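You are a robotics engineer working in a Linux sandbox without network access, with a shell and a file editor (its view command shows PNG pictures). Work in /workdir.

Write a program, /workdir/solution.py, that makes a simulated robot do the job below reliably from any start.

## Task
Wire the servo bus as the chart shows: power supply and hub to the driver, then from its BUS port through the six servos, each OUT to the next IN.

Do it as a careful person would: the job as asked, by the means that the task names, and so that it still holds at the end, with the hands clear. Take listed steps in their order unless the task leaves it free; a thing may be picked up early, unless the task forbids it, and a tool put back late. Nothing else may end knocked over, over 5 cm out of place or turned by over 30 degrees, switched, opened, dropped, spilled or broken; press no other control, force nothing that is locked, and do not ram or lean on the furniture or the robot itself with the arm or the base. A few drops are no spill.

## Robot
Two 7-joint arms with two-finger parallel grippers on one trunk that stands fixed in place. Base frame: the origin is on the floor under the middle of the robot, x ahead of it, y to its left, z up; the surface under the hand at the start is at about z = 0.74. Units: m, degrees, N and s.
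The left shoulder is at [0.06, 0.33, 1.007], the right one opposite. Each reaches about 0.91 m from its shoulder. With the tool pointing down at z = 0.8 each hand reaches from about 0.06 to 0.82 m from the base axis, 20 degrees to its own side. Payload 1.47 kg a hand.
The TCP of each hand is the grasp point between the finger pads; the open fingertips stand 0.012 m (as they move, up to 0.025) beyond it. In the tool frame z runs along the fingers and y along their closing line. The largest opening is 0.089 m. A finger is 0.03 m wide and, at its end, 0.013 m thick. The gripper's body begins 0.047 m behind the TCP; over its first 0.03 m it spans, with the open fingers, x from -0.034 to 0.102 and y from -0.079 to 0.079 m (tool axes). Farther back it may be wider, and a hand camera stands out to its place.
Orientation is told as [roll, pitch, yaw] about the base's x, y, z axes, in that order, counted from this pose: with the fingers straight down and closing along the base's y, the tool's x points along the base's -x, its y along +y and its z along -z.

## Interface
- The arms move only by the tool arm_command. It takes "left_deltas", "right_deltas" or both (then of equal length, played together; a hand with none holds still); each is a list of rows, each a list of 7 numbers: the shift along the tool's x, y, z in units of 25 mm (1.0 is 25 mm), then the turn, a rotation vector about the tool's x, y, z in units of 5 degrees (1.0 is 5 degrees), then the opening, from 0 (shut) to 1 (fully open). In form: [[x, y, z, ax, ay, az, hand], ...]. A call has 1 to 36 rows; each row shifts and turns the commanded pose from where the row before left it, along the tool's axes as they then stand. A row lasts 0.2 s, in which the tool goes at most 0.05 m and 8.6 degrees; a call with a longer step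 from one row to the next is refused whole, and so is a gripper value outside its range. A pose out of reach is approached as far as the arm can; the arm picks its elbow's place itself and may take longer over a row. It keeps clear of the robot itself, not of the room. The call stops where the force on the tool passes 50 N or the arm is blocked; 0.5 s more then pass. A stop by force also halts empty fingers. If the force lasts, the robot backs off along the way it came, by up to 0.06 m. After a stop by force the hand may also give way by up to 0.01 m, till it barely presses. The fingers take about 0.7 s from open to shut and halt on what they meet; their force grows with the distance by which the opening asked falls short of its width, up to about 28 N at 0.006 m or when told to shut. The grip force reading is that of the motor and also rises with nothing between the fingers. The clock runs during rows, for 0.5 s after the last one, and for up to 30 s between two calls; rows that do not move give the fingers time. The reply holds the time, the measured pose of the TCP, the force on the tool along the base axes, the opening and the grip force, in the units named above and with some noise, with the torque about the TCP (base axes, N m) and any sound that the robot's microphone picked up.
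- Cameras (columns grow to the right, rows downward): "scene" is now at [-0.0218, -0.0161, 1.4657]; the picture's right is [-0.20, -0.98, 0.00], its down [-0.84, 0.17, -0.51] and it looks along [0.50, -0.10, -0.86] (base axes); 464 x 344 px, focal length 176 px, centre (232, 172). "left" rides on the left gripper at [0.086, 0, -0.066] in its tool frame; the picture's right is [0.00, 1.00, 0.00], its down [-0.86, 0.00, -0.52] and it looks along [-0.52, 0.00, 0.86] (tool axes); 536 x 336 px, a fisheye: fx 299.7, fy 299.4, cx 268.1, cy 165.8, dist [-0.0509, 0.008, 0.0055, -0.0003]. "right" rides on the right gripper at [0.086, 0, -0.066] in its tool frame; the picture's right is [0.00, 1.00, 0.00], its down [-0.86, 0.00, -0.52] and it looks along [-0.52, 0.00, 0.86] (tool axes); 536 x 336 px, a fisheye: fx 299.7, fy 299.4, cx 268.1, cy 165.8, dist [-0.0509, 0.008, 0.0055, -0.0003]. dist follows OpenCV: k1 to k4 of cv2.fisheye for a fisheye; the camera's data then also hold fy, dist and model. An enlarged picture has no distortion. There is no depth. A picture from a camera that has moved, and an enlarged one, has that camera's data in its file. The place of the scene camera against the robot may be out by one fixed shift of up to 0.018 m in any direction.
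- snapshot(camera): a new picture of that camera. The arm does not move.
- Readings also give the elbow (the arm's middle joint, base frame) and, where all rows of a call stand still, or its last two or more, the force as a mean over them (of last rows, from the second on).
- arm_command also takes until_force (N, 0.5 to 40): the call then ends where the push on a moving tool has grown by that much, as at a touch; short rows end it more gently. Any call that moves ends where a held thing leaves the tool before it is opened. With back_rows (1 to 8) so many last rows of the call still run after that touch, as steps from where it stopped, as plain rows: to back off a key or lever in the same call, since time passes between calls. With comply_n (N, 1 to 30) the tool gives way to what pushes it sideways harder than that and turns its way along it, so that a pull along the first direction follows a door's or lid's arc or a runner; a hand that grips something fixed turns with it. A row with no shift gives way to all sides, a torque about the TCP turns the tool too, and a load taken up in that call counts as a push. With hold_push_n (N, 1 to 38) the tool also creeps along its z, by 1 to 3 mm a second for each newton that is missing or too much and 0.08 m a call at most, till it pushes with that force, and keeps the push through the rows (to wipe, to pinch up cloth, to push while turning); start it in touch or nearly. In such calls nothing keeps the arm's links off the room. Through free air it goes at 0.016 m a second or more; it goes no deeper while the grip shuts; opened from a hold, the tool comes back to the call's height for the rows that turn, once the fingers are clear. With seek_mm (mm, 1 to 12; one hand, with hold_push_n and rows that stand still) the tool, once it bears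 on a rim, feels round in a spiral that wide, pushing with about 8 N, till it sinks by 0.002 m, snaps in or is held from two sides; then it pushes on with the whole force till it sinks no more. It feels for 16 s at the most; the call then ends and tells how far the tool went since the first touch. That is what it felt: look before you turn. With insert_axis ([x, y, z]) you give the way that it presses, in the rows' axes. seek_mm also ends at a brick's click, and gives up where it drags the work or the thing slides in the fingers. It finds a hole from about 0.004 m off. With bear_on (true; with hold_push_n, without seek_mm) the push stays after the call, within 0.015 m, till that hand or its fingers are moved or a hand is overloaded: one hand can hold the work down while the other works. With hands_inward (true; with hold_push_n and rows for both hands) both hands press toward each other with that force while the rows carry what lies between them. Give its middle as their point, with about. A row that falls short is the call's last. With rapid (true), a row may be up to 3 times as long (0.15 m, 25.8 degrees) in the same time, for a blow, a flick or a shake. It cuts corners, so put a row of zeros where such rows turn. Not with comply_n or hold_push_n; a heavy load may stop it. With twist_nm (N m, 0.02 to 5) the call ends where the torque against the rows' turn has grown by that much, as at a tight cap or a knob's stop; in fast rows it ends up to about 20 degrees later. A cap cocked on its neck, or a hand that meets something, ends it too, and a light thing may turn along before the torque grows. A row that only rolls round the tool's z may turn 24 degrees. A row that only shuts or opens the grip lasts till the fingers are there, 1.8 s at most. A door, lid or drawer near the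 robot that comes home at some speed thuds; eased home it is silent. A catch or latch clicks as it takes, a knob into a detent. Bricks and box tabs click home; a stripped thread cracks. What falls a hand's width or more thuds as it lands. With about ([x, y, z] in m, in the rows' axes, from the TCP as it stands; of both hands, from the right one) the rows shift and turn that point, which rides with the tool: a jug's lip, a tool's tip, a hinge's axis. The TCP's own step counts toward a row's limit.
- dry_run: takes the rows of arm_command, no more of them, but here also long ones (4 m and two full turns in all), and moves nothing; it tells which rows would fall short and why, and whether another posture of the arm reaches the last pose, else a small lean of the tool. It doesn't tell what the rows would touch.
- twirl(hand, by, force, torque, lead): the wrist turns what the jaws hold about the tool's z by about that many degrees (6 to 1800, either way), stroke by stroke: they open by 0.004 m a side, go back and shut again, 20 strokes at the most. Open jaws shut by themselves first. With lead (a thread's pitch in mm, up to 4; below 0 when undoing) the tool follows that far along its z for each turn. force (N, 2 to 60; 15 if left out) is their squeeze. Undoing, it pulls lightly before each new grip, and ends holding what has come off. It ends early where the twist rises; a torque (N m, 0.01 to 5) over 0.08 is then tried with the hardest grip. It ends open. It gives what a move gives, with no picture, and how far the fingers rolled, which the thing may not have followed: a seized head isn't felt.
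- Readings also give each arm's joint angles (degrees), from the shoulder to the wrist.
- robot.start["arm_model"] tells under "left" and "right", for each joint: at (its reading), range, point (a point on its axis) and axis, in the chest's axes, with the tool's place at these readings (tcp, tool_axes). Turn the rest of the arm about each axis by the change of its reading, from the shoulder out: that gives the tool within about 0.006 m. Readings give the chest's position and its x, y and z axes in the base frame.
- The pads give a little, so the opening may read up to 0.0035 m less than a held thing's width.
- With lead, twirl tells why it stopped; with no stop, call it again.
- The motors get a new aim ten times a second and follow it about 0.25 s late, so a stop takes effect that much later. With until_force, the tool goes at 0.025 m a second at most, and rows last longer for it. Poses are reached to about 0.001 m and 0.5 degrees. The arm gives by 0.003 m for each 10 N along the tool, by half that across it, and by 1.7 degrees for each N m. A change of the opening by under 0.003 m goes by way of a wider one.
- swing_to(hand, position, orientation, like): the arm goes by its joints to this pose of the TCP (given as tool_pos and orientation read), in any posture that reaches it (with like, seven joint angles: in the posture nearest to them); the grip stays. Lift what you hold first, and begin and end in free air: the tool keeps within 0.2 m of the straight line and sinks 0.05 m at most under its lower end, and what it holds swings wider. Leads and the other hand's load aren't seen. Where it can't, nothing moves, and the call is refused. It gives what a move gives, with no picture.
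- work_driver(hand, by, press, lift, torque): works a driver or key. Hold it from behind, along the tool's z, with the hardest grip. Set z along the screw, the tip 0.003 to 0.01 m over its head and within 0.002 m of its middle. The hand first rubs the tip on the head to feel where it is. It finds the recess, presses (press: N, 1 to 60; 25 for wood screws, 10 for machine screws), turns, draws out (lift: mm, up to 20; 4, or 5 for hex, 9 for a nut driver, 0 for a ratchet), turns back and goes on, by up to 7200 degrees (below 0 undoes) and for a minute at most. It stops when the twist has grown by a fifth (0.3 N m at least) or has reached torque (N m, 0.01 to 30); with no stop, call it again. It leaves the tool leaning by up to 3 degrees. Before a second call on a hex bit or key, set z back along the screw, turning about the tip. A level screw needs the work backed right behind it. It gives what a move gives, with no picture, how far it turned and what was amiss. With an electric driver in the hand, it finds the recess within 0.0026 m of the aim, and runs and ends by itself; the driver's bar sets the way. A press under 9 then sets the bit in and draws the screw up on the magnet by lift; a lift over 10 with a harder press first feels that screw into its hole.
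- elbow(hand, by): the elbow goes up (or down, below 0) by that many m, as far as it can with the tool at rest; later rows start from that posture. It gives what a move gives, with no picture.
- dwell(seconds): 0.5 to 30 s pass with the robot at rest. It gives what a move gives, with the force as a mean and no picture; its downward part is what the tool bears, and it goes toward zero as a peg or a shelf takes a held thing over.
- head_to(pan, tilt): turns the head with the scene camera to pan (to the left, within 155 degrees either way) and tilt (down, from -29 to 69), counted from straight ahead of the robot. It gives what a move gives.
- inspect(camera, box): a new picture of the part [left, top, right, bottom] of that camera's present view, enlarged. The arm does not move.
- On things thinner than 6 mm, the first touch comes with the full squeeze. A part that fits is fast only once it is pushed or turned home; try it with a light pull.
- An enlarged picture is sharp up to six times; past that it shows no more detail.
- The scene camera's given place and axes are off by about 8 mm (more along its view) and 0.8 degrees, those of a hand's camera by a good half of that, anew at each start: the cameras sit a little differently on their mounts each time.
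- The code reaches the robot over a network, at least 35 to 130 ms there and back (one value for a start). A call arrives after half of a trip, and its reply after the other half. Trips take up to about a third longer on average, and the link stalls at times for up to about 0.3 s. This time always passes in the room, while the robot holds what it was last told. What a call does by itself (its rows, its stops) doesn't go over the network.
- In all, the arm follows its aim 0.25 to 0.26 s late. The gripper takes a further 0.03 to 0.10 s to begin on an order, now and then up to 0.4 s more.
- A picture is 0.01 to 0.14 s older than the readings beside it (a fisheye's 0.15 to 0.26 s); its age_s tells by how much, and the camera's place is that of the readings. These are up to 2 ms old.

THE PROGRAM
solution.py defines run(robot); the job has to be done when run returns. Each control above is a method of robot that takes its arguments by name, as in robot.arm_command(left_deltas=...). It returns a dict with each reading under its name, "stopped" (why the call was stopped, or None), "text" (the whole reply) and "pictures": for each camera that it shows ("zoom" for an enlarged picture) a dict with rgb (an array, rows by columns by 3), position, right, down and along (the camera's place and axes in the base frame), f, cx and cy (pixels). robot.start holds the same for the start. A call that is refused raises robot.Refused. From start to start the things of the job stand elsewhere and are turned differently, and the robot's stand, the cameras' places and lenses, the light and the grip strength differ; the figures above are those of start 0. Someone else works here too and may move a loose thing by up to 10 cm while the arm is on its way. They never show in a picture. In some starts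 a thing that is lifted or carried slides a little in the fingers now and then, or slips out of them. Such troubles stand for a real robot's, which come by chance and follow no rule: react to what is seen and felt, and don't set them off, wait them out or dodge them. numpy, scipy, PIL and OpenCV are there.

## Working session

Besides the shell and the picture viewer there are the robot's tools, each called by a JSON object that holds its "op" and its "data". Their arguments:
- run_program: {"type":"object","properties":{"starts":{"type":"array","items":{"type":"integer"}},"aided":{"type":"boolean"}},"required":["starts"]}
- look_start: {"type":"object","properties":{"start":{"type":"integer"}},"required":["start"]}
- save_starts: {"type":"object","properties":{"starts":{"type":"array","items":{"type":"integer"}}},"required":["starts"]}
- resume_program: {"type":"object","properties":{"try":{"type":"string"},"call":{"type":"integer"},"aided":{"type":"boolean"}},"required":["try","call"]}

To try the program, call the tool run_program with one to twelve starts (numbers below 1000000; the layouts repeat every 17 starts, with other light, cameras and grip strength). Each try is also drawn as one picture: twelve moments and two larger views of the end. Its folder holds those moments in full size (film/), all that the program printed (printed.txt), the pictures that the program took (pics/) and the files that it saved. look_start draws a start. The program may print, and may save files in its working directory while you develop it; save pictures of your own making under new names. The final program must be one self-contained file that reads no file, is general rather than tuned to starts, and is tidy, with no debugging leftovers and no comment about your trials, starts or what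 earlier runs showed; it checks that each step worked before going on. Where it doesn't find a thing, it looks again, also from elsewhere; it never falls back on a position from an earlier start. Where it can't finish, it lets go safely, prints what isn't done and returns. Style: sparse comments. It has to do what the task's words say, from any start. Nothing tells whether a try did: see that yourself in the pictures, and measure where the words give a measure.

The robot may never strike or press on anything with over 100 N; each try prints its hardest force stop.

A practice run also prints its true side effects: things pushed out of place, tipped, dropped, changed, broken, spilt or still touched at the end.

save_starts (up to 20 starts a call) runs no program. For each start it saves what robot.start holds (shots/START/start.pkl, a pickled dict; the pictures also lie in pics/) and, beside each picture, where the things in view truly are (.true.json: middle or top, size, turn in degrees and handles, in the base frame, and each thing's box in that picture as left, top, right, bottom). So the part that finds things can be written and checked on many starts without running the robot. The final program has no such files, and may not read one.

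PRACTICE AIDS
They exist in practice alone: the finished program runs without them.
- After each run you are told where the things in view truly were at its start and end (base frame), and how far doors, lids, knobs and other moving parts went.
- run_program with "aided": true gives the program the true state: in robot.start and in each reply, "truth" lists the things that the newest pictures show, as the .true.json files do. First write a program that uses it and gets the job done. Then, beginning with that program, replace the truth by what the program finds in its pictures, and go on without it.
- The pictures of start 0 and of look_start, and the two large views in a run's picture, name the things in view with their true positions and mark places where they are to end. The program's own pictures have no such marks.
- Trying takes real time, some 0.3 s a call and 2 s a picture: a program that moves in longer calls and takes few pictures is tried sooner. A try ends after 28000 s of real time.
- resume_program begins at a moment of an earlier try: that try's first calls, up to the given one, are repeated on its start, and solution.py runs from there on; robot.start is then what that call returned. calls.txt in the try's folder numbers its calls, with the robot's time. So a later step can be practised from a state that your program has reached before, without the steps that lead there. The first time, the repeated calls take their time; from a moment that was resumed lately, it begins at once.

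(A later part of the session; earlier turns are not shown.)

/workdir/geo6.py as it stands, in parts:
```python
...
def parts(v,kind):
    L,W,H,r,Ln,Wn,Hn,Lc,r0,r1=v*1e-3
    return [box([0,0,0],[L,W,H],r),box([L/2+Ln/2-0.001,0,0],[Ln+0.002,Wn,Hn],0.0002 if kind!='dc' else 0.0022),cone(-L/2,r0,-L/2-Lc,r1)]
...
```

```bash
cd /workdir; df -h . | tail -1; mkdir -p src; cat > src/a_base.py <<'EOF'
"""Wires the servo bus: finds the rail, calibrates both hand cameras on its ports, then plugs the leads in one by one."""
import itertools

import cv2
import numpy as np
from scipy.optimize import least_squares
from scipy.spatial.transform import Rotation

HANDS = ("left", "right")
SIDE = {"left": 1.0, "right": -1.0}
DOWN = np.diag([-1.0, 1.0, -1.0])
UP = np.array([0.0, 0.0, 1.0])
AHEAD = np.array([1.0, 0.0, 0.0])
FULL_OPEN = 0.089
FINGER_REACH = 0.025
TABLE_GUESS = 0.74
PORT_HEIGHT = 0.0342

# Name, kind and offset along the rail from the driver's USB port.
PORTS = {"supply OUT": ("power", 0.185), "hub USB": ("usb", 0.105), "driver DC": ("power", 0.040),
         "driver USB": ("usb", 0.0), "driver BUS": ("servo", -0.040)}
for _k in range(6):
    PORTS[f"servo {_k + 1} IN"] = ("servo", -0.106 - 0.089 * _k)
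    PORTS[f"servo {_k + 1} OUT"] = ("servo", -0.134 - 0.089 * _k)
LINKS = [("supply OUT", "driver DC"), ("hub USB", "driver USB"), ("driver BUS", "servo 1 IN")]
LINKS += [(f"servo {k} OUT", f"servo {k + 1} IN") for k in range(1, 6)]
RIMS = {"power": (0.0072, 0.0072), "usb": (0.0140, 0.0063), "servo": (0.0115, 0.0062)}


class Trouble(Exception):
    pass


def turn(rotvec):
    return Rotation.from_rotvec(rotvec).as_matrix()


def euler(roll, pitch, yaw):
    return Rotation.from_euler("xyz", [roll, pitch, yaw], degrees=True).as_matrix()


def tool_axes(roll=0.0, pitch=0.0, yaw=0.0):
    return euler(roll, pitch, yaw) @ DOWN


def rotvec_of(R):
    return Rotation.from_matrix(R).as_rotvec()


def angle_of(R):
    return float(np.degrees(np.linalg.norm(rotvec_of(R))))


def unit(v):
    return v / (np.linalg.norm(v, axis=-1, keepdims=True) + 1e-12)


def wrap(deg):
    return (deg + 180.0) % 360.0 - 180.0


class Picture:
    """A picture with its camera; `mount` corrects the camera's seat in the tool frame."""

    def __init__(self, data, tool=None, mount=None):
        self.data, self.tool, self.rgb = data, tool, data.get("rgb")
        self.f = data["f"]
        self.position = np.array(data["position"], float)
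        self.axes = np.array([data["right"], data["down"], data["along"]], float).T
        if mount is not None:
            self.position = self.position + tool @ mount[:3]
            self.axes = turn(tool @ mount[3:]) @ self.axes

    def remounted(self, mount):
        return Picture(self.data, self.tool, mount)

    def project(self, points):
        d = self.data
        x, y, z = np.moveaxis((np.asarray(points) - self.position) @ self.axes, -1, 0)
        if d.get("model") != "fisheye":
            z = np.maximum(z, 1e-4)
            return np.stack([d["cx"] + self.f * x / z, d["cy"] + self.f * y / z], -1)
        r = np.hypot(x, y) + 1e-12
        t = np.arctan2(r, z)
        t = t * np.polyval([*d["dist"][::-1], 1.0], np.minimum(t, 1.3) ** 2) / r
        return np.stack([d["cx"] + self.f * t * x, d["cy"] + d["fy"] * t * y], -1)

    def rays(self, pixels):
        d, pixels = self.data, np.asarray(pixels, float)
        x, y = (pixels[..., 0] - d["cx"]) / self.f, (pixels[..., 1] - d["cy"]) / d.get("fy", self.f)
        if d.get("model") == "fisheye":
            t = r = np.hypot(x, y) + 1e-12
            for _ in range(5):
                t = r / np.polyval([*d["dist"][::-1], 1.0], t ** 2)
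            x, y = x * np.tan(t) / r, y * np.tan(t) / r
        return unit(np.stack([x, y, np.ones_like(x)], -1) @ self.axes.T)

    def at_height(self, pixels, z):
        rays = self.rays(pixels)
        return self.position + rays * ((z - self.position[2]) / np.minimum(rays[..., 2:], -1e-3))

    def inside(self, pixels, margin=0):
        rows, cols = self.rgb.shape[:2]
        u, v = pixels[..., 0], pixels[..., 1]
        return (u >= margin) & (u <= cols - 1 - margin) & (v >= margin) & (v <= rows - 1 - margin)

    def sample(self, points, image=None):
        uv = self.project(points).astype(np.float32)
        image = self.rgb if image is None else image
        return cv2.remap(image, uv[..., 0], uv[..., 1], cv2.INTER_LINEAR, borderMode=cv2.BORDER_REPLICATE), self.inside(uv)


class Rig:
    """The arms and cameras; keeps track of the commanded poses."""

    def __init__(self, robot):
        self.robot, self.state = robot, robot.start
        self.aim = {h: self.pose(h) for h in HANDS}
        self.width = {h: min(self.state[h + "_opening"], FULL_OPEN) for h in HANDS}
        self.mount = {h: np.zeros(6) for h in HANDS}
        self.lens = {}
        for h in HANDS:
            data = {k: v for k, v in robot.start["pictures"][h].items() if k != "rgb"}
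            view, (p, R) = Picture(data), self.pose(h)
            self.lens[h] = (data, R.T @ (view.position - p), R.T @ view.axes)

    def pose(self, hand):
        return np.array(self.state[hand + "_tool_pos"]), tool_axes(*self.state[hand + "_orientation"])

    def force(self, hand):
        return np.array(self.state.get(hand + "_mean force", self.state[hand + "_ft_force"]))

    def opening(self, hand):
        return self.state[hand + "_opening"]

    def heard(self, sound):
        return any(line.startswith("heard") and sound in line for line in self.state["text"].split("\n"))

    def rows(self, hand, stops, step):
        rows, (p, R) = [], self.aim[hand]
        grip = float(np.clip(self.width[hand] / FULL_OPEN, 0, 1))
        for goal, axes in stops:
            spin = rotvec_of(R.T @ axes)
            n = int(max(1, np.ceil(np.linalg.norm(goal - p) / step - 1e-6), np.ceil(np.degrees(np.linalg.norm(spin)) / 8)))
            for _ in range(n):
                rows.append([float(x) for x in (*(R.T @ (goal - p) / n / 0.025), *(np.degrees(spin) / n / 5), grip)])
                R = R @ turn(spin / n)
            p, R = goal, axes
        return rows

    def follow(self, paths, step=0.04, settle=2, **options):
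        """Moves hands through lists of poses. Returns whether they got there."""
        paths = {h: [(np.array(p, float), R) for p, R in stops] for h, stops in paths.items()}
        plans = {h: self.rows(h, stops, step) for h, stops in paths.items()}
        count = max(map(len, plans.values())) + settle
        for rows in plans.values():
            rows += [[0.0] * 6 + [rows[-1][6]]] * (count - len(rows))
        for k in range(0, count, 36):
            self.state = self.robot.arm_command(**{h + "_deltas": r[k:k + 36] for h, r in plans.items()}, **options)
            if self.state["stopped"]:
                break
        arrived = not self.state["stopped"]
        for h, stops in paths.items():
            (p, R), (goal, axes) = self.pose(h), stops[-1]
            note(h, "at", p, self.state[h + "_orientation"], "off", (p - goal) * 1000, "F", self.force(h), "open", self.opening(h), self.state["stopped"] or "", *[l for l in self.state["text"].split("\n") if l.startswith("heard")])  #dbg
            if self.state["stopped"] or np.linalg.norm(p - goal) > 0.008 or angle_of(R.T @ axes) > 3:
                self.aim[h], arrived = (p, R), False
            elif np.linalg.norm(self.force(h)) > 2.5:
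                self.aim[h] = (goal, axes)
            else:
                self.aim[h] = (goal + 0.3 * (p - goal), axes @ turn(0.3 * rotvec_of(axes.T @ R)))
        return arrived

    def move(self, hand, p, R=None, **options):
        return self.follow({hand: [(p, self.aim[hand][1] if R is None else R)]}, **options)

    def shift(self, hand, by, **options):
        return self.move(hand, self.aim[hand][0] + by, **options)

    def grip(self, hand, width):
        self.width[hand] = width
        self.state = self.robot.arm_command(**{hand + "_deltas": [[0.0] * 6 + [float(width / FULL_OPEN)]] * 2})
        note(hand, "grip", width * 1000, "->", self.opening(hand) * 1000, self.state[hand + "_grasp_force"], "F", self.force(hand))  #dbg

    def camera(self, hand, pose=None):
        p, R = pose or self.pose(hand)
        data, seat, axes = self.lens[hand]
        right, down, along = (R @ axes).T
        return Picture(dict(data, position=p + R @ seat, right=right, down=down, along=along), R, self.mount[hand])

    def picture(self, data, camera):
        return Picture(data, self.pose(camera)[1], self.mount[camera]) if camera in HANDS else Picture(data)

    def snapshot(self, camera):
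        return self.picture(self.robot.snapshot(camera=camera)["pictures"][camera], camera)

    def zoom(self, hand, point, half):
        """An enlarged picture of `half` pixels round a point."""
        rows, cols = self.robot.start["pictures"][hand]["rgb"].shape[:2]
        u, v = self.camera(hand).project(point)
        u, v = int(np.clip(u, half, cols - half)), int(np.clip(v, half, rows - half))
        reply = self.robot.inspect(camera=hand, box=[u - half, v - half, u + half, v + half])
        return self.picture(reply["pictures"]["zoom"], hand)
EOF
cat > src/b_rail.py <<'EOF'


def log_colours(rgb):
    return np.log(rgb.astype(np.float32) + 3.0)


def find_driver(picture):
    """The rough place of the driver's USB port, from the driver's teal case."""
    r, g, b = np.moveaxis(log_colours(cv2.GaussianBlur(picture.rgb, (0, 0), 0.6)), -1, 0)
    teal = (g - r > 0.25) & (b - g < 0.25) & (b - g > -0.3) & (g > 3.8)
    teal = cv2.morphologyEx(teal.astype(np.uint8), cv2.MORPH_CLOSE, np.ones((3, 3), np.uint8))
    count, labels, stats, _ = cv2.connectedComponentsWithStats(teal)
    for k in 1 + np.argsort(-stats[1:, cv2.CC_STAT_AREA])[:3]:
        points = picture.at_height(np.argwhere(labels == k)[:, ::-1], TABLE_GUESS + 0.055)
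        low, high = np.percentile(points, [2, 98], axis=0)
        middle = (low + high) / 2
        if 0.09 < high[1] - low[1] < 0.17 and 0.03 < high[0] - low[0] < 0.13 and 0.2 < middle[0] < 1.0:
            return np.array([middle[0] - 0.024, middle[1], TABLE_GUESS + PORT_HEIGHT])
    return None


def rim_template(kind, res):
    w, h = RIMS[kind]
    nz, ny = int((h / 2 + 0.0012) / res), int((w / 2 + 0.0012) / res)
    z, y = np.mgrid[-nz:nz + 1, -ny:ny + 1] * res
    d = np.hypot(y, z) - w / 2 if kind == "power" else np.maximum(abs(y) - w / 2, abs(z) - h / 2)
    d = d / max(0.00036, 1.5 * res)
    return ((1 - d ** 2) * np.exp(-d ** 2 / 2)).astype(np.float32)


def rim_scores(picture, kind, middle, span, res):
    """How well a port's light rim fits round `middle`, in the plane of the devices' faces."""
    template = rim_template(kind, res)
    nz, ny = (int(span / res) + s // 2 for s in template.shape)
    z, y = np.mgrid[-nz:nz + 1, -ny:ny + 1] * res
    patch, seen = picture.sample(middle - np.stack([0 * y, y, z], -1))
    scores = cv2.matchTemplate(patch.min(2).astype(np.float32), template, cv2.TM_CCOEFF_NORMED)
    unseen = cv2.matchTemplate((~seen).astype(np.float32), np.ones_like(template), cv2.TM_CCORR) > 0.5
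    scores[unseen] = 0
    return scores


def peak(scores, res):
    i, j = np.unravel_index(scores[1:-1, 1:-1].argmax(), (scores.shape[0] - 2, scores.shape[1] - 2))
    s = scores[i:i + 3, j:j + 3]
    di, dj = (np.clip((a - c) / min(2 * (a - 2 * b + c), -1e-9), -1, 1) for a, b, c in (s[:, 1], s[1]))
    return -res * np.array([0, j + 1 + dj - scores.shape[1] // 2, i + 1 + di - scores.shape[0] // 2]), float(s[1, 1])


def find_rims(picture, places, span):
    """Pixels of the rims of a group of ports, sought within `span` of their expected places."""
    shift = np.zeros(3)
    if span > 0.004:
        view = unit(np.mean(list(places.values()), 0) - picture.position)
        tries = []
        for depth in np.arange(-span, span + 1e-6, span / 6):
            total = sum(rim_scores(picture, PORTS[n][0], p + depth * view, span, 3e-4) for n, p in places.items())
            offset, score = peak(total, 3e-4)
            tries.append((score, tuple(offset + depth * view)))
        shift, span = np.array(max(tries)[1]), 0.0015
    found = {}
    for name, place in places.items():
        offset, score = peak(rim_scores(picture, PORTS[name][0], place + shift, span, 1e-4), 1e-4)
        note("rim", name, (shift + offset) * 1000, score)  #dbg
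        if score > 0.45:
            found[name] = picture.project(place + shift + offset)
    return found


class Rail:
    """The row of ports, fitted together with the seats of both hand cameras."""

    def __init__(self, rig, guess):
        self.rig, self.guess, self.origin, self.yaw = rig, guess, guess.copy(), 0.0
        self.slack = dict.fromkeys(PORTS, 0.0)
        self.sightings = []

    @property
    def table(self):
        return self.origin[2] - PORT_HEIGHT

    def port(self, name):
        return self.origin + (PORTS[name][1] + self.slack[name]) * np.array([-np.sin(self.yaw), np.cos(self.yaw), 0])

    def group(self, name):
        device = name.rsplit(" ", 1)[0]
        return [n for n in PORTS if n.rsplit(" ", 1)[0] == device]

    def observe(self, hand, picture, names, span):
        found = find_rims(picture, {n: self.port(n) for n in names}, span)
        if len(found) < min(2, len(names)):
            return False
        self.sightings += [(hand, picture, n, pixel) for n, pixel in found.items()]
        self.fit()
        return True

    def fit(self):
        names = sorted({s[2] for s in self.sightings})
        devices = sorted({n.rsplit(" ", 1)[0] for n in names} - {"driver"})

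        def adopt(v):
            self.rig.mount = {"left": v[0:6] * 1e-3, "right": v[6:12] * 1e-3}
            self.origin, self.yaw = self.guess + v[12:15] * 1e-3, v[15] * 1e-3
            for device, slack in zip(devices, v[16:]):
                self.slack.update(dict.fromkeys([n for n in PORTS if n.startswith(device)], slack * 1e-3))

        def misses(v):
            adopt(v)
            out = [v / np.array([8, 5, 8, 8, 8, 8] * 2 + [20, 20, 5, 3] + [1] * len(devices))]
            for hand, picture, name, pixel in self.sightings:
                out.append((picture.remounted(self.rig.mount[hand]).project(self.port(name)) - pixel) / picture.f * 2000)
            return np.concatenate(out)

        start = np.r_[self.rig.mount["left"], self.rig.mount["right"], self.origin - self.guess, self.yaw,
                      [self.slack[self.group(d + " ")[0]] for d in devices]] * 1e3
        result = least_squares(misses, start, loss="soft_l1", f_scale=3.0, max_nfev=40)
        adopt(result.x)
        self.misfit = float(np.sqrt(np.mean(result.fun[len(start):] ** 2)))
        note("rail", self.origin * 1000, "yaw", np.degrees(self.yaw), "mounts", result.x[:12], "slack", result.x[16:], "misfit", self.misfit)  #dbg
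EOF
cat > src/dev.py <<'EOF'


import pickle as _pickle, time as _time, traceback as _tb
_T0 = [_time.time()]
_ROB = [None]
def note(*a):
    def f(x):
        if isinstance(x, (float, np.floating)): return f"{x:.4g}"
        if isinstance(x, (np.ndarray, list, tuple)): return "[" + " ".join(f(y) for y in x) + "]"
        return str(x)
    r = _ROB[0]
    print(f"#{r.n if r else 0}/p{r.np if r else 0} {_time.time() - _T0[0]:.0f}s", *[f(x) for x in a], flush=True)
class _Recorder:
    def __init__(self, robot):
        self._r, self.start, self.Refused, self.log, self.n, self.np = robot, robot.start, robot.Refused, [], 0, 0
        self.log.append(("start", {}, robot.start))
    def __getattr__(self, name):
        def call(**kw):
            try:
                r = getattr(self._r, name)(**kw)
            except self.Refused as e:
                self.log.append((name, kw, {"refused": str(e)})); note("REFUSED", name, str(e)); raise
            self.n += 1
            s = dict(r); s["pictures"] = {}
            for c, p in r["pictures"].items():
                self.np += 1
                s["pictures"][c] = dict(p, rgb=cv2.imencode(".png", p["rgb"])[1])
            self.log.append((name, kw, s))
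            return r
        return call
_run = run
def run(robot):
    rec = _Recorder(robot); _ROB[0] = rec; _T0[0] = _time.time()
    try:
        _run(rec)
    except Exception:
        print("CRASH"); print(_tb.format_exc())
    finally:
        _pickle.dump(rec.log, open("log.pkl", "wb"))
        print("\n" * 3 + "." * 3000)
EOF
cat > src/z_survey.py <<'EOF'


def run(robot):
    rig = Rig(robot)
    for h in HANDS: rig.width[h] = FULL_OPEN
    rig.follow({h: [([0.36, SIDE[h] * 0.40, 1.08], tool_axes(yaw=SIDE[h] * 15))] for h in HANDS})
    scene = rig.snapshot("scene")
    guess = find_driver(scene); note("guess", guess)
    u, v = scene.project(guess + [0.08, -0.17, 0.05]); s = scene.f / 176
    robot.inspect(camera="scene", box=[int(u - 75 * s), max(0, int(v - 70 * s)), int(u + 75 * s), int(v + 35 * s)])
    rail = Rail(rig, guess)
    for hand in HANDS:
        s = SIDE[hand]
        if hand == "left":
            views = [("driver USB", 0, -20, 0, (-0.08, 0, 0.10), 95, 0.03)]; name = "servo 1 IN"
        else:
            name = min((n for n in PORTS if n.startswith("servo")), key=lambda n: abs(rail.port(n)[1] + 0.14))
            views = [(name, 0, -20, 0, (-0.08, 0, 0.10), 65, 0.025)]
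        views += [(name, 0, -35, 25, (-0.07, 0, 0.08), 60, 0.018), (name, 0, -30, -25, (-0.07, 0, 0.08), 50, 0.012), (name, 0, -3, -20, (-0.055, 0, 0.085), 50, 0.012),
                  (name, 0, -8, 30, (-0.06, 0, 0.09), 50, 0.008), (name, 0, -20, 0, (-0.055, 0, 0.035), 60, 0.004)]
        for n, roll, pitch, yaw, q, half, span in views:
            names = rail.group(n); T = np.mean([rail.port(k) for k in names], 0); R = tool_axes(roll, pitch, s * yaw)
            rig.move(hand, T - R @ q, R)
            rail.observe(hand, rig.zoom(hand, T, half), names, span)
        for n in (("hub USB", "supply OUT") if hand == "left" else ("servo 2 IN", "servo 4 IN", "servo 5 IN", "servo 6 IN")):
            names = rail.group(n); T = np.mean([rail.port(k) for k in names], 0); R = tool_axes(0, -15, s * 10)
            rig.move(hand, T - R @ [-0.07, 0, 0.08], R)
            rail.observe(hand, rig.zoom(hand, T, 50), names, 0.006)
        for dy in ((0.08, -0.14) if hand == "left" else (-0.50, -0.28)):
            R = tool_axes(0, 8, s * 5)
            rig.move(hand, rail.origin + [-0.125, dy, 0.22], R)
            rig.snapshot(hand)
        rig.move(hand, [0.36, s * 0.40, 1.05], tool_axes(yaw=s * 15))
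EOF
cat > build.sh <<'EOF'
#!/bin/bash
# usage: build.sh parts...   (dev build)
cd /workdir; cat "$@" src/dev.py > solution.py; python3 -c "import ast;ast.parse(open('solution.py').read())"
EOF
chmod +x build.sh; ./build.sh src/a_base.py src/b_rail.py src/z_survey.py
python3 - <<'EOF'
import pickle,sys; sys.path.insert(0,'/workdir')
from solution import *
for s in range(17):
    d=pickle.load(open(f'/workdir/shots/{s}/start.pkl','rb')); print(s,find_driver(Picture(d['pictures']['scene'])))
EOF
```

```text
/dev/vda        252G  1.5G   80G   2% /
0 [0.53667991 0.14880713 0.7742    ]
1 [0.72936278 0.08169562 0.7742    ]
2 [0.54066593 0.08556197 0.7742    ]
3 [0.56730625 0.03111899 0.7742    ]
4 [0.73403105 0.23087723 0.7742    ]
5 [0.67548835 0.12087996 0.7742    ]
6 [0.66825215 0.06553081 0.7742    ]
7 [0.58496057 0.08844218 0.7742    ]
8 [0.52308699 0.13824087 0.7742    ]
9 [0.52873034 0.18151631 0.7742    ]
10 [0.53599062 0.02055256 0.7742    ]
11 [0.74341091 0.1219898  0.7742    ]
12 [0.58276699 0.08814455 0.7742    ]
13 [0.57481222 0.14606602 0.7742    ]
14 [0.72445785 0.0901988  0.7742    ]
15 [0.58740294 0.0788725  0.7742    ]
16 [0.74515752 0.13013293 0.7742    ]
```

{"op": "run_program", "data": {"starts": [0,1,4]}}

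```text
start 0: the program ran to its end; ended at 67 s after 49 calls; force stops 0; side effects: none; picture: runs/007_start0/film.png
truly, at the start (base frame, m): power lead middle [0.383, 0.282, 0.743]; power plug middle [0.474, 0.279, 0.746], turned -107.0 degrees; power plug middle [0.46, 0.233, 0.746], turned -107.0 degrees; usb lead middle [0.406, 0.162, 0.743]; usb plug middle [0.494, 0.185, 0.746], turned -91.0 degrees; usb plug middle [0.494, 0.137, 0.746], turned -91.0 degrees; servo lead middle [0.368, 0.125, 0.744]; servo plug middle [0.434, 0.157, 0.746], turned -83.0 degrees; servo plug middle [0.438, 0.108, 0.746], turned -83.0 degrees; servo lead middle [0.43, -0.034, 0.743]; servo plug middle [0.487, -0.025, 0.746], turned -80.0 degrees; servo plug middle [0.496, -0.072, 0.746], turned -80.0 degrees; servo lead middle [0.334, -0.085, 0.743]; servo plug middle [0.393, -0.042, 0.746], turned -73.0 degrees; servo plug middle [0.407, -0.088, 0.746], turned -73.0 degrees; servo lead middle [0.279, -0.169, 0.743]
truly, at the end (base frame, m): power lead middle [0.383, 0.282, 0.743]; power plug middle [0.474, 0.279, 0.746], turned -107.0 degrees; power plug middle [0.46, 0.233, 0.746], turned -107.0 degrees; usb lead middle [0.406, 0.162, 0.743]; usb plug middle [0.494, 0.185, 0.746], turned -91.0 degrees; usb plug middle [0.494, 0.137, 0.746], turned -91.0 degrees; servo lead middle [0.368, 0.125, 0.744]; servo plug middle [0.434, 0.157, 0.746], turned -83.0 degrees; servo plug middle [0.438, 0.108, 0.746], turned -83.0 degrees; servo lead middle [0.43, -0.034, 0.743]; servo plug middle [0.487, -0.025, 0.746], turned -80.0 degrees; servo plug middle [0.496, -0.072, 0.746], turned -80.0 degrees; servo lead middle [0.334, -0.085, 0.743]; servo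 plug middle [0.393, -0.042, 0.746], turned -73.0 degrees; servo plug middle [0.407, -0.088, 0.746], turned -73.0 degrees; servo lead middle [0.279, -0.169, 0.743]
............................................................................................................................................................................................................................................................................................................................................................................................................................................................................................................................................................................................................................................................................................................................................................................................................................................................................................................................................................................................................................................................................................................................................................................................................................................................................................................................................................................................................................................................................................................................................................................................................................................................................................................................................................................................................................................................................................................................................................................................................................................................................................................................................................................................................................................................................................................................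.......................................................................................................................................................................................................................................................................

start 1: the program ran to its end; ended at 64 s after 49 calls; force stops 0; side effects: none; picture: runs/007_start1/film.png
truly, at the start (base frame, m): power lead middle [0.488, 0.15, 0.743]; power plug middle [0.579, 0.159, 0.746], turned -99.0 degrees; power plug middle [0.571, 0.112, 0.746], turned -99.0 degrees; usb lead middle [0.562, 0.144, 0.743]; usb plug middle [0.646, 0.163, 0.746], turned -83.0 degrees; usb plug middle [0.652, 0.116, 0.746], turned -83.0 degrees; servo lead middle [0.618, 0.016, 0.743]; servo plug middle [0.681, 0.053, 0.746], turned -78.0 degrees; servo plug middle [0.691, 0.006, 0.746], turned -78.0 degrees; servo lead middle [0.623, -0.115, 0.743]; servo plug middle [0.677, -0.067, 0.746], turned -69.0 degrees; servo plug middle [0.696, -0.111, 0.746], turned -67.0 degrees; servo lead middle [0.552, -0.078, 0.743]; servo plug middle [0.62, -0.052, 0.746], turned -88.0 degrees; servo plug middle [0.622, -0.1, 0.746], turned -88.0 degrees; servo lead middle [0.592, -0.258, 0.743]
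truly, at the end (base frame, m): power lead middle [0.488, 0.15, 0.743]; power plug middle [0.579, 0.159, 0.746], turned -99.0 degrees; power plug middle [0.571, 0.112, 0.746], turned -99.0 degrees; usb lead middle [0.562, 0.144, 0.743]; usb plug middle [0.646, 0.163, 0.746], turned -83.0 degrees; usb plug middle [0.652, 0.116, 0.746], turned -83.0 degrees; servo lead middle [0.618, 0.016, 0.743]; servo plug middle [0.681, 0.053, 0.746], turned -78.0 degrees; servo plug middle [0.691, 0.006, 0.746], turned -78.0 degrees; servo lead middle [0.623, -0.115, 0.743]; servo plug middle [0.677, -0.067, 0.746], turned -69.0 degrees; servo plug middle [0.696, -0.111, 0.746], turned -67.0 degrees; servo lead middle [0.552, -0.078, 0.743]; servo plug middle [0.62, -0.052, 0.746], turned -88.0 degrees; servo plug middle [0.622, -0.1, 0.746], turned -88.0 degrees; servo lead middle [0.592, -0.258, 0.743]
.....................................................................................................................................................................................................................................................................................................................................................................................................................................................................................................................................................................................................................................................................................................................................................................................................................................................................................................................................................................................................................................................................................................................................................................................................................................................................................................................................................................................................................................................................................................................................................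..............................................................................................................................................................................................................................................................................................................................................................................................................................................................................................................................................................................................................................................................................................................................................................................................................................................................................................................................................................................................................................................

start 4: the program ran to its end; ended at 62 s after 49 calls; force stops 0; side effects: none; picture: runs/007_start4/film.png
truly, at the start (base frame, m): power lead middle [0.602, 0.381, 0.743]; power plug middle [0.671, 0.439, 0.746], turned -65.0 degrees; power plug middle [0.692, 0.396, 0.746], turned -65.0 degrees; usb lead middle [0.514, 0.296, 0.743]; usb plug middle [0.596, 0.337, 0.746], turned -79.0 degrees; usb plug middle [0.605, 0.29, 0.746], turned -79.0 degrees; servo lead middle [0.621, 0.275, 0.743]; servo plug middle [0.681, 0.322, 0.746], turned -98.0 degrees; servo plug middle [0.675, 0.274, 0.746], turned -98.0 degrees; servo lead middle [0.568, 0.119, 0.743]; servo plug middle [0.637, 0.142, 0.746], turned -91.0 degrees; servo plug middle [0.636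, 0.093, 0.746], turned -91.0 degrees; servo lead middle [0.566, 0.049, 0.743]; servo plug middle [0.638, 0.058, 0.746], turned -102.0 degrees; servo plug middle [0.628, 0.011, 0.746], turned -102.0 degrees; servo lead middle [0.585, -0.058, 0.743]
truly, at the end (base frame, m): power lead middle [0.602, 0.381, 0.743]; power plug middle [0.671, 0.439, 0.746], turned -65.0 degrees; power plug middle [0.692, 0.396, 0.746], turned -65.0 degrees; usb lead middle [0.514, 0.296, 0.743]; usb plug middle [0.596, 0.337, 0.746], turned -79.0 degrees; usb plug middle [0.605, 0.29, 0.746], turned -79.0 degrees; servo lead middle [0.621, 0.275, 0.743]; servo plug middle [0.681, 0.322, 0.746], turned -98.0 degrees; servo plug middle [0.675, 0.274, 0.746], turned -98.0 degrees; servo lead middle [0.568, 0.119, 0.743]; servo plug middle [0.637, 0.142, 0.746], turned -91.0 degrees; servo plug middle [0.636, 0.093, 0.746], turned -91.0 degrees; servo lead middle [0.566, 0.049, 0.743]; servo plug middle [0.638, 0.058, 0.746], turned -102.0 degrees; servo plug middle [0.628, 0.011, 0.746], turned -102.0 degrees; servo lead middle [0.585, -0.058, 0.743]
.............................................................................................................................................................................................................................................................................................................................................................................................................................................................................................................................................................................................................................................................................................................................................................................................................................................................................................................................................................................................................................................................................................................................................................................................................................................................................................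......................................................................................................................................................................................................................................................................................................................................................................................................................................................................................................................................................................................................................................................................................................................................................................................................................................................................................................................................................................................................................................................................................................................................................................................................................................................................................................
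```

```bash
cd /workdir; ls runs; cut -c1-260 runs/008*/printed.txt
```

```text
002_start0
003_start0
004_start0
005_start0
006_start0
007_start0
007_start1
007_start4cut: 'runs/008*/printed.txt': No such file or directory
```

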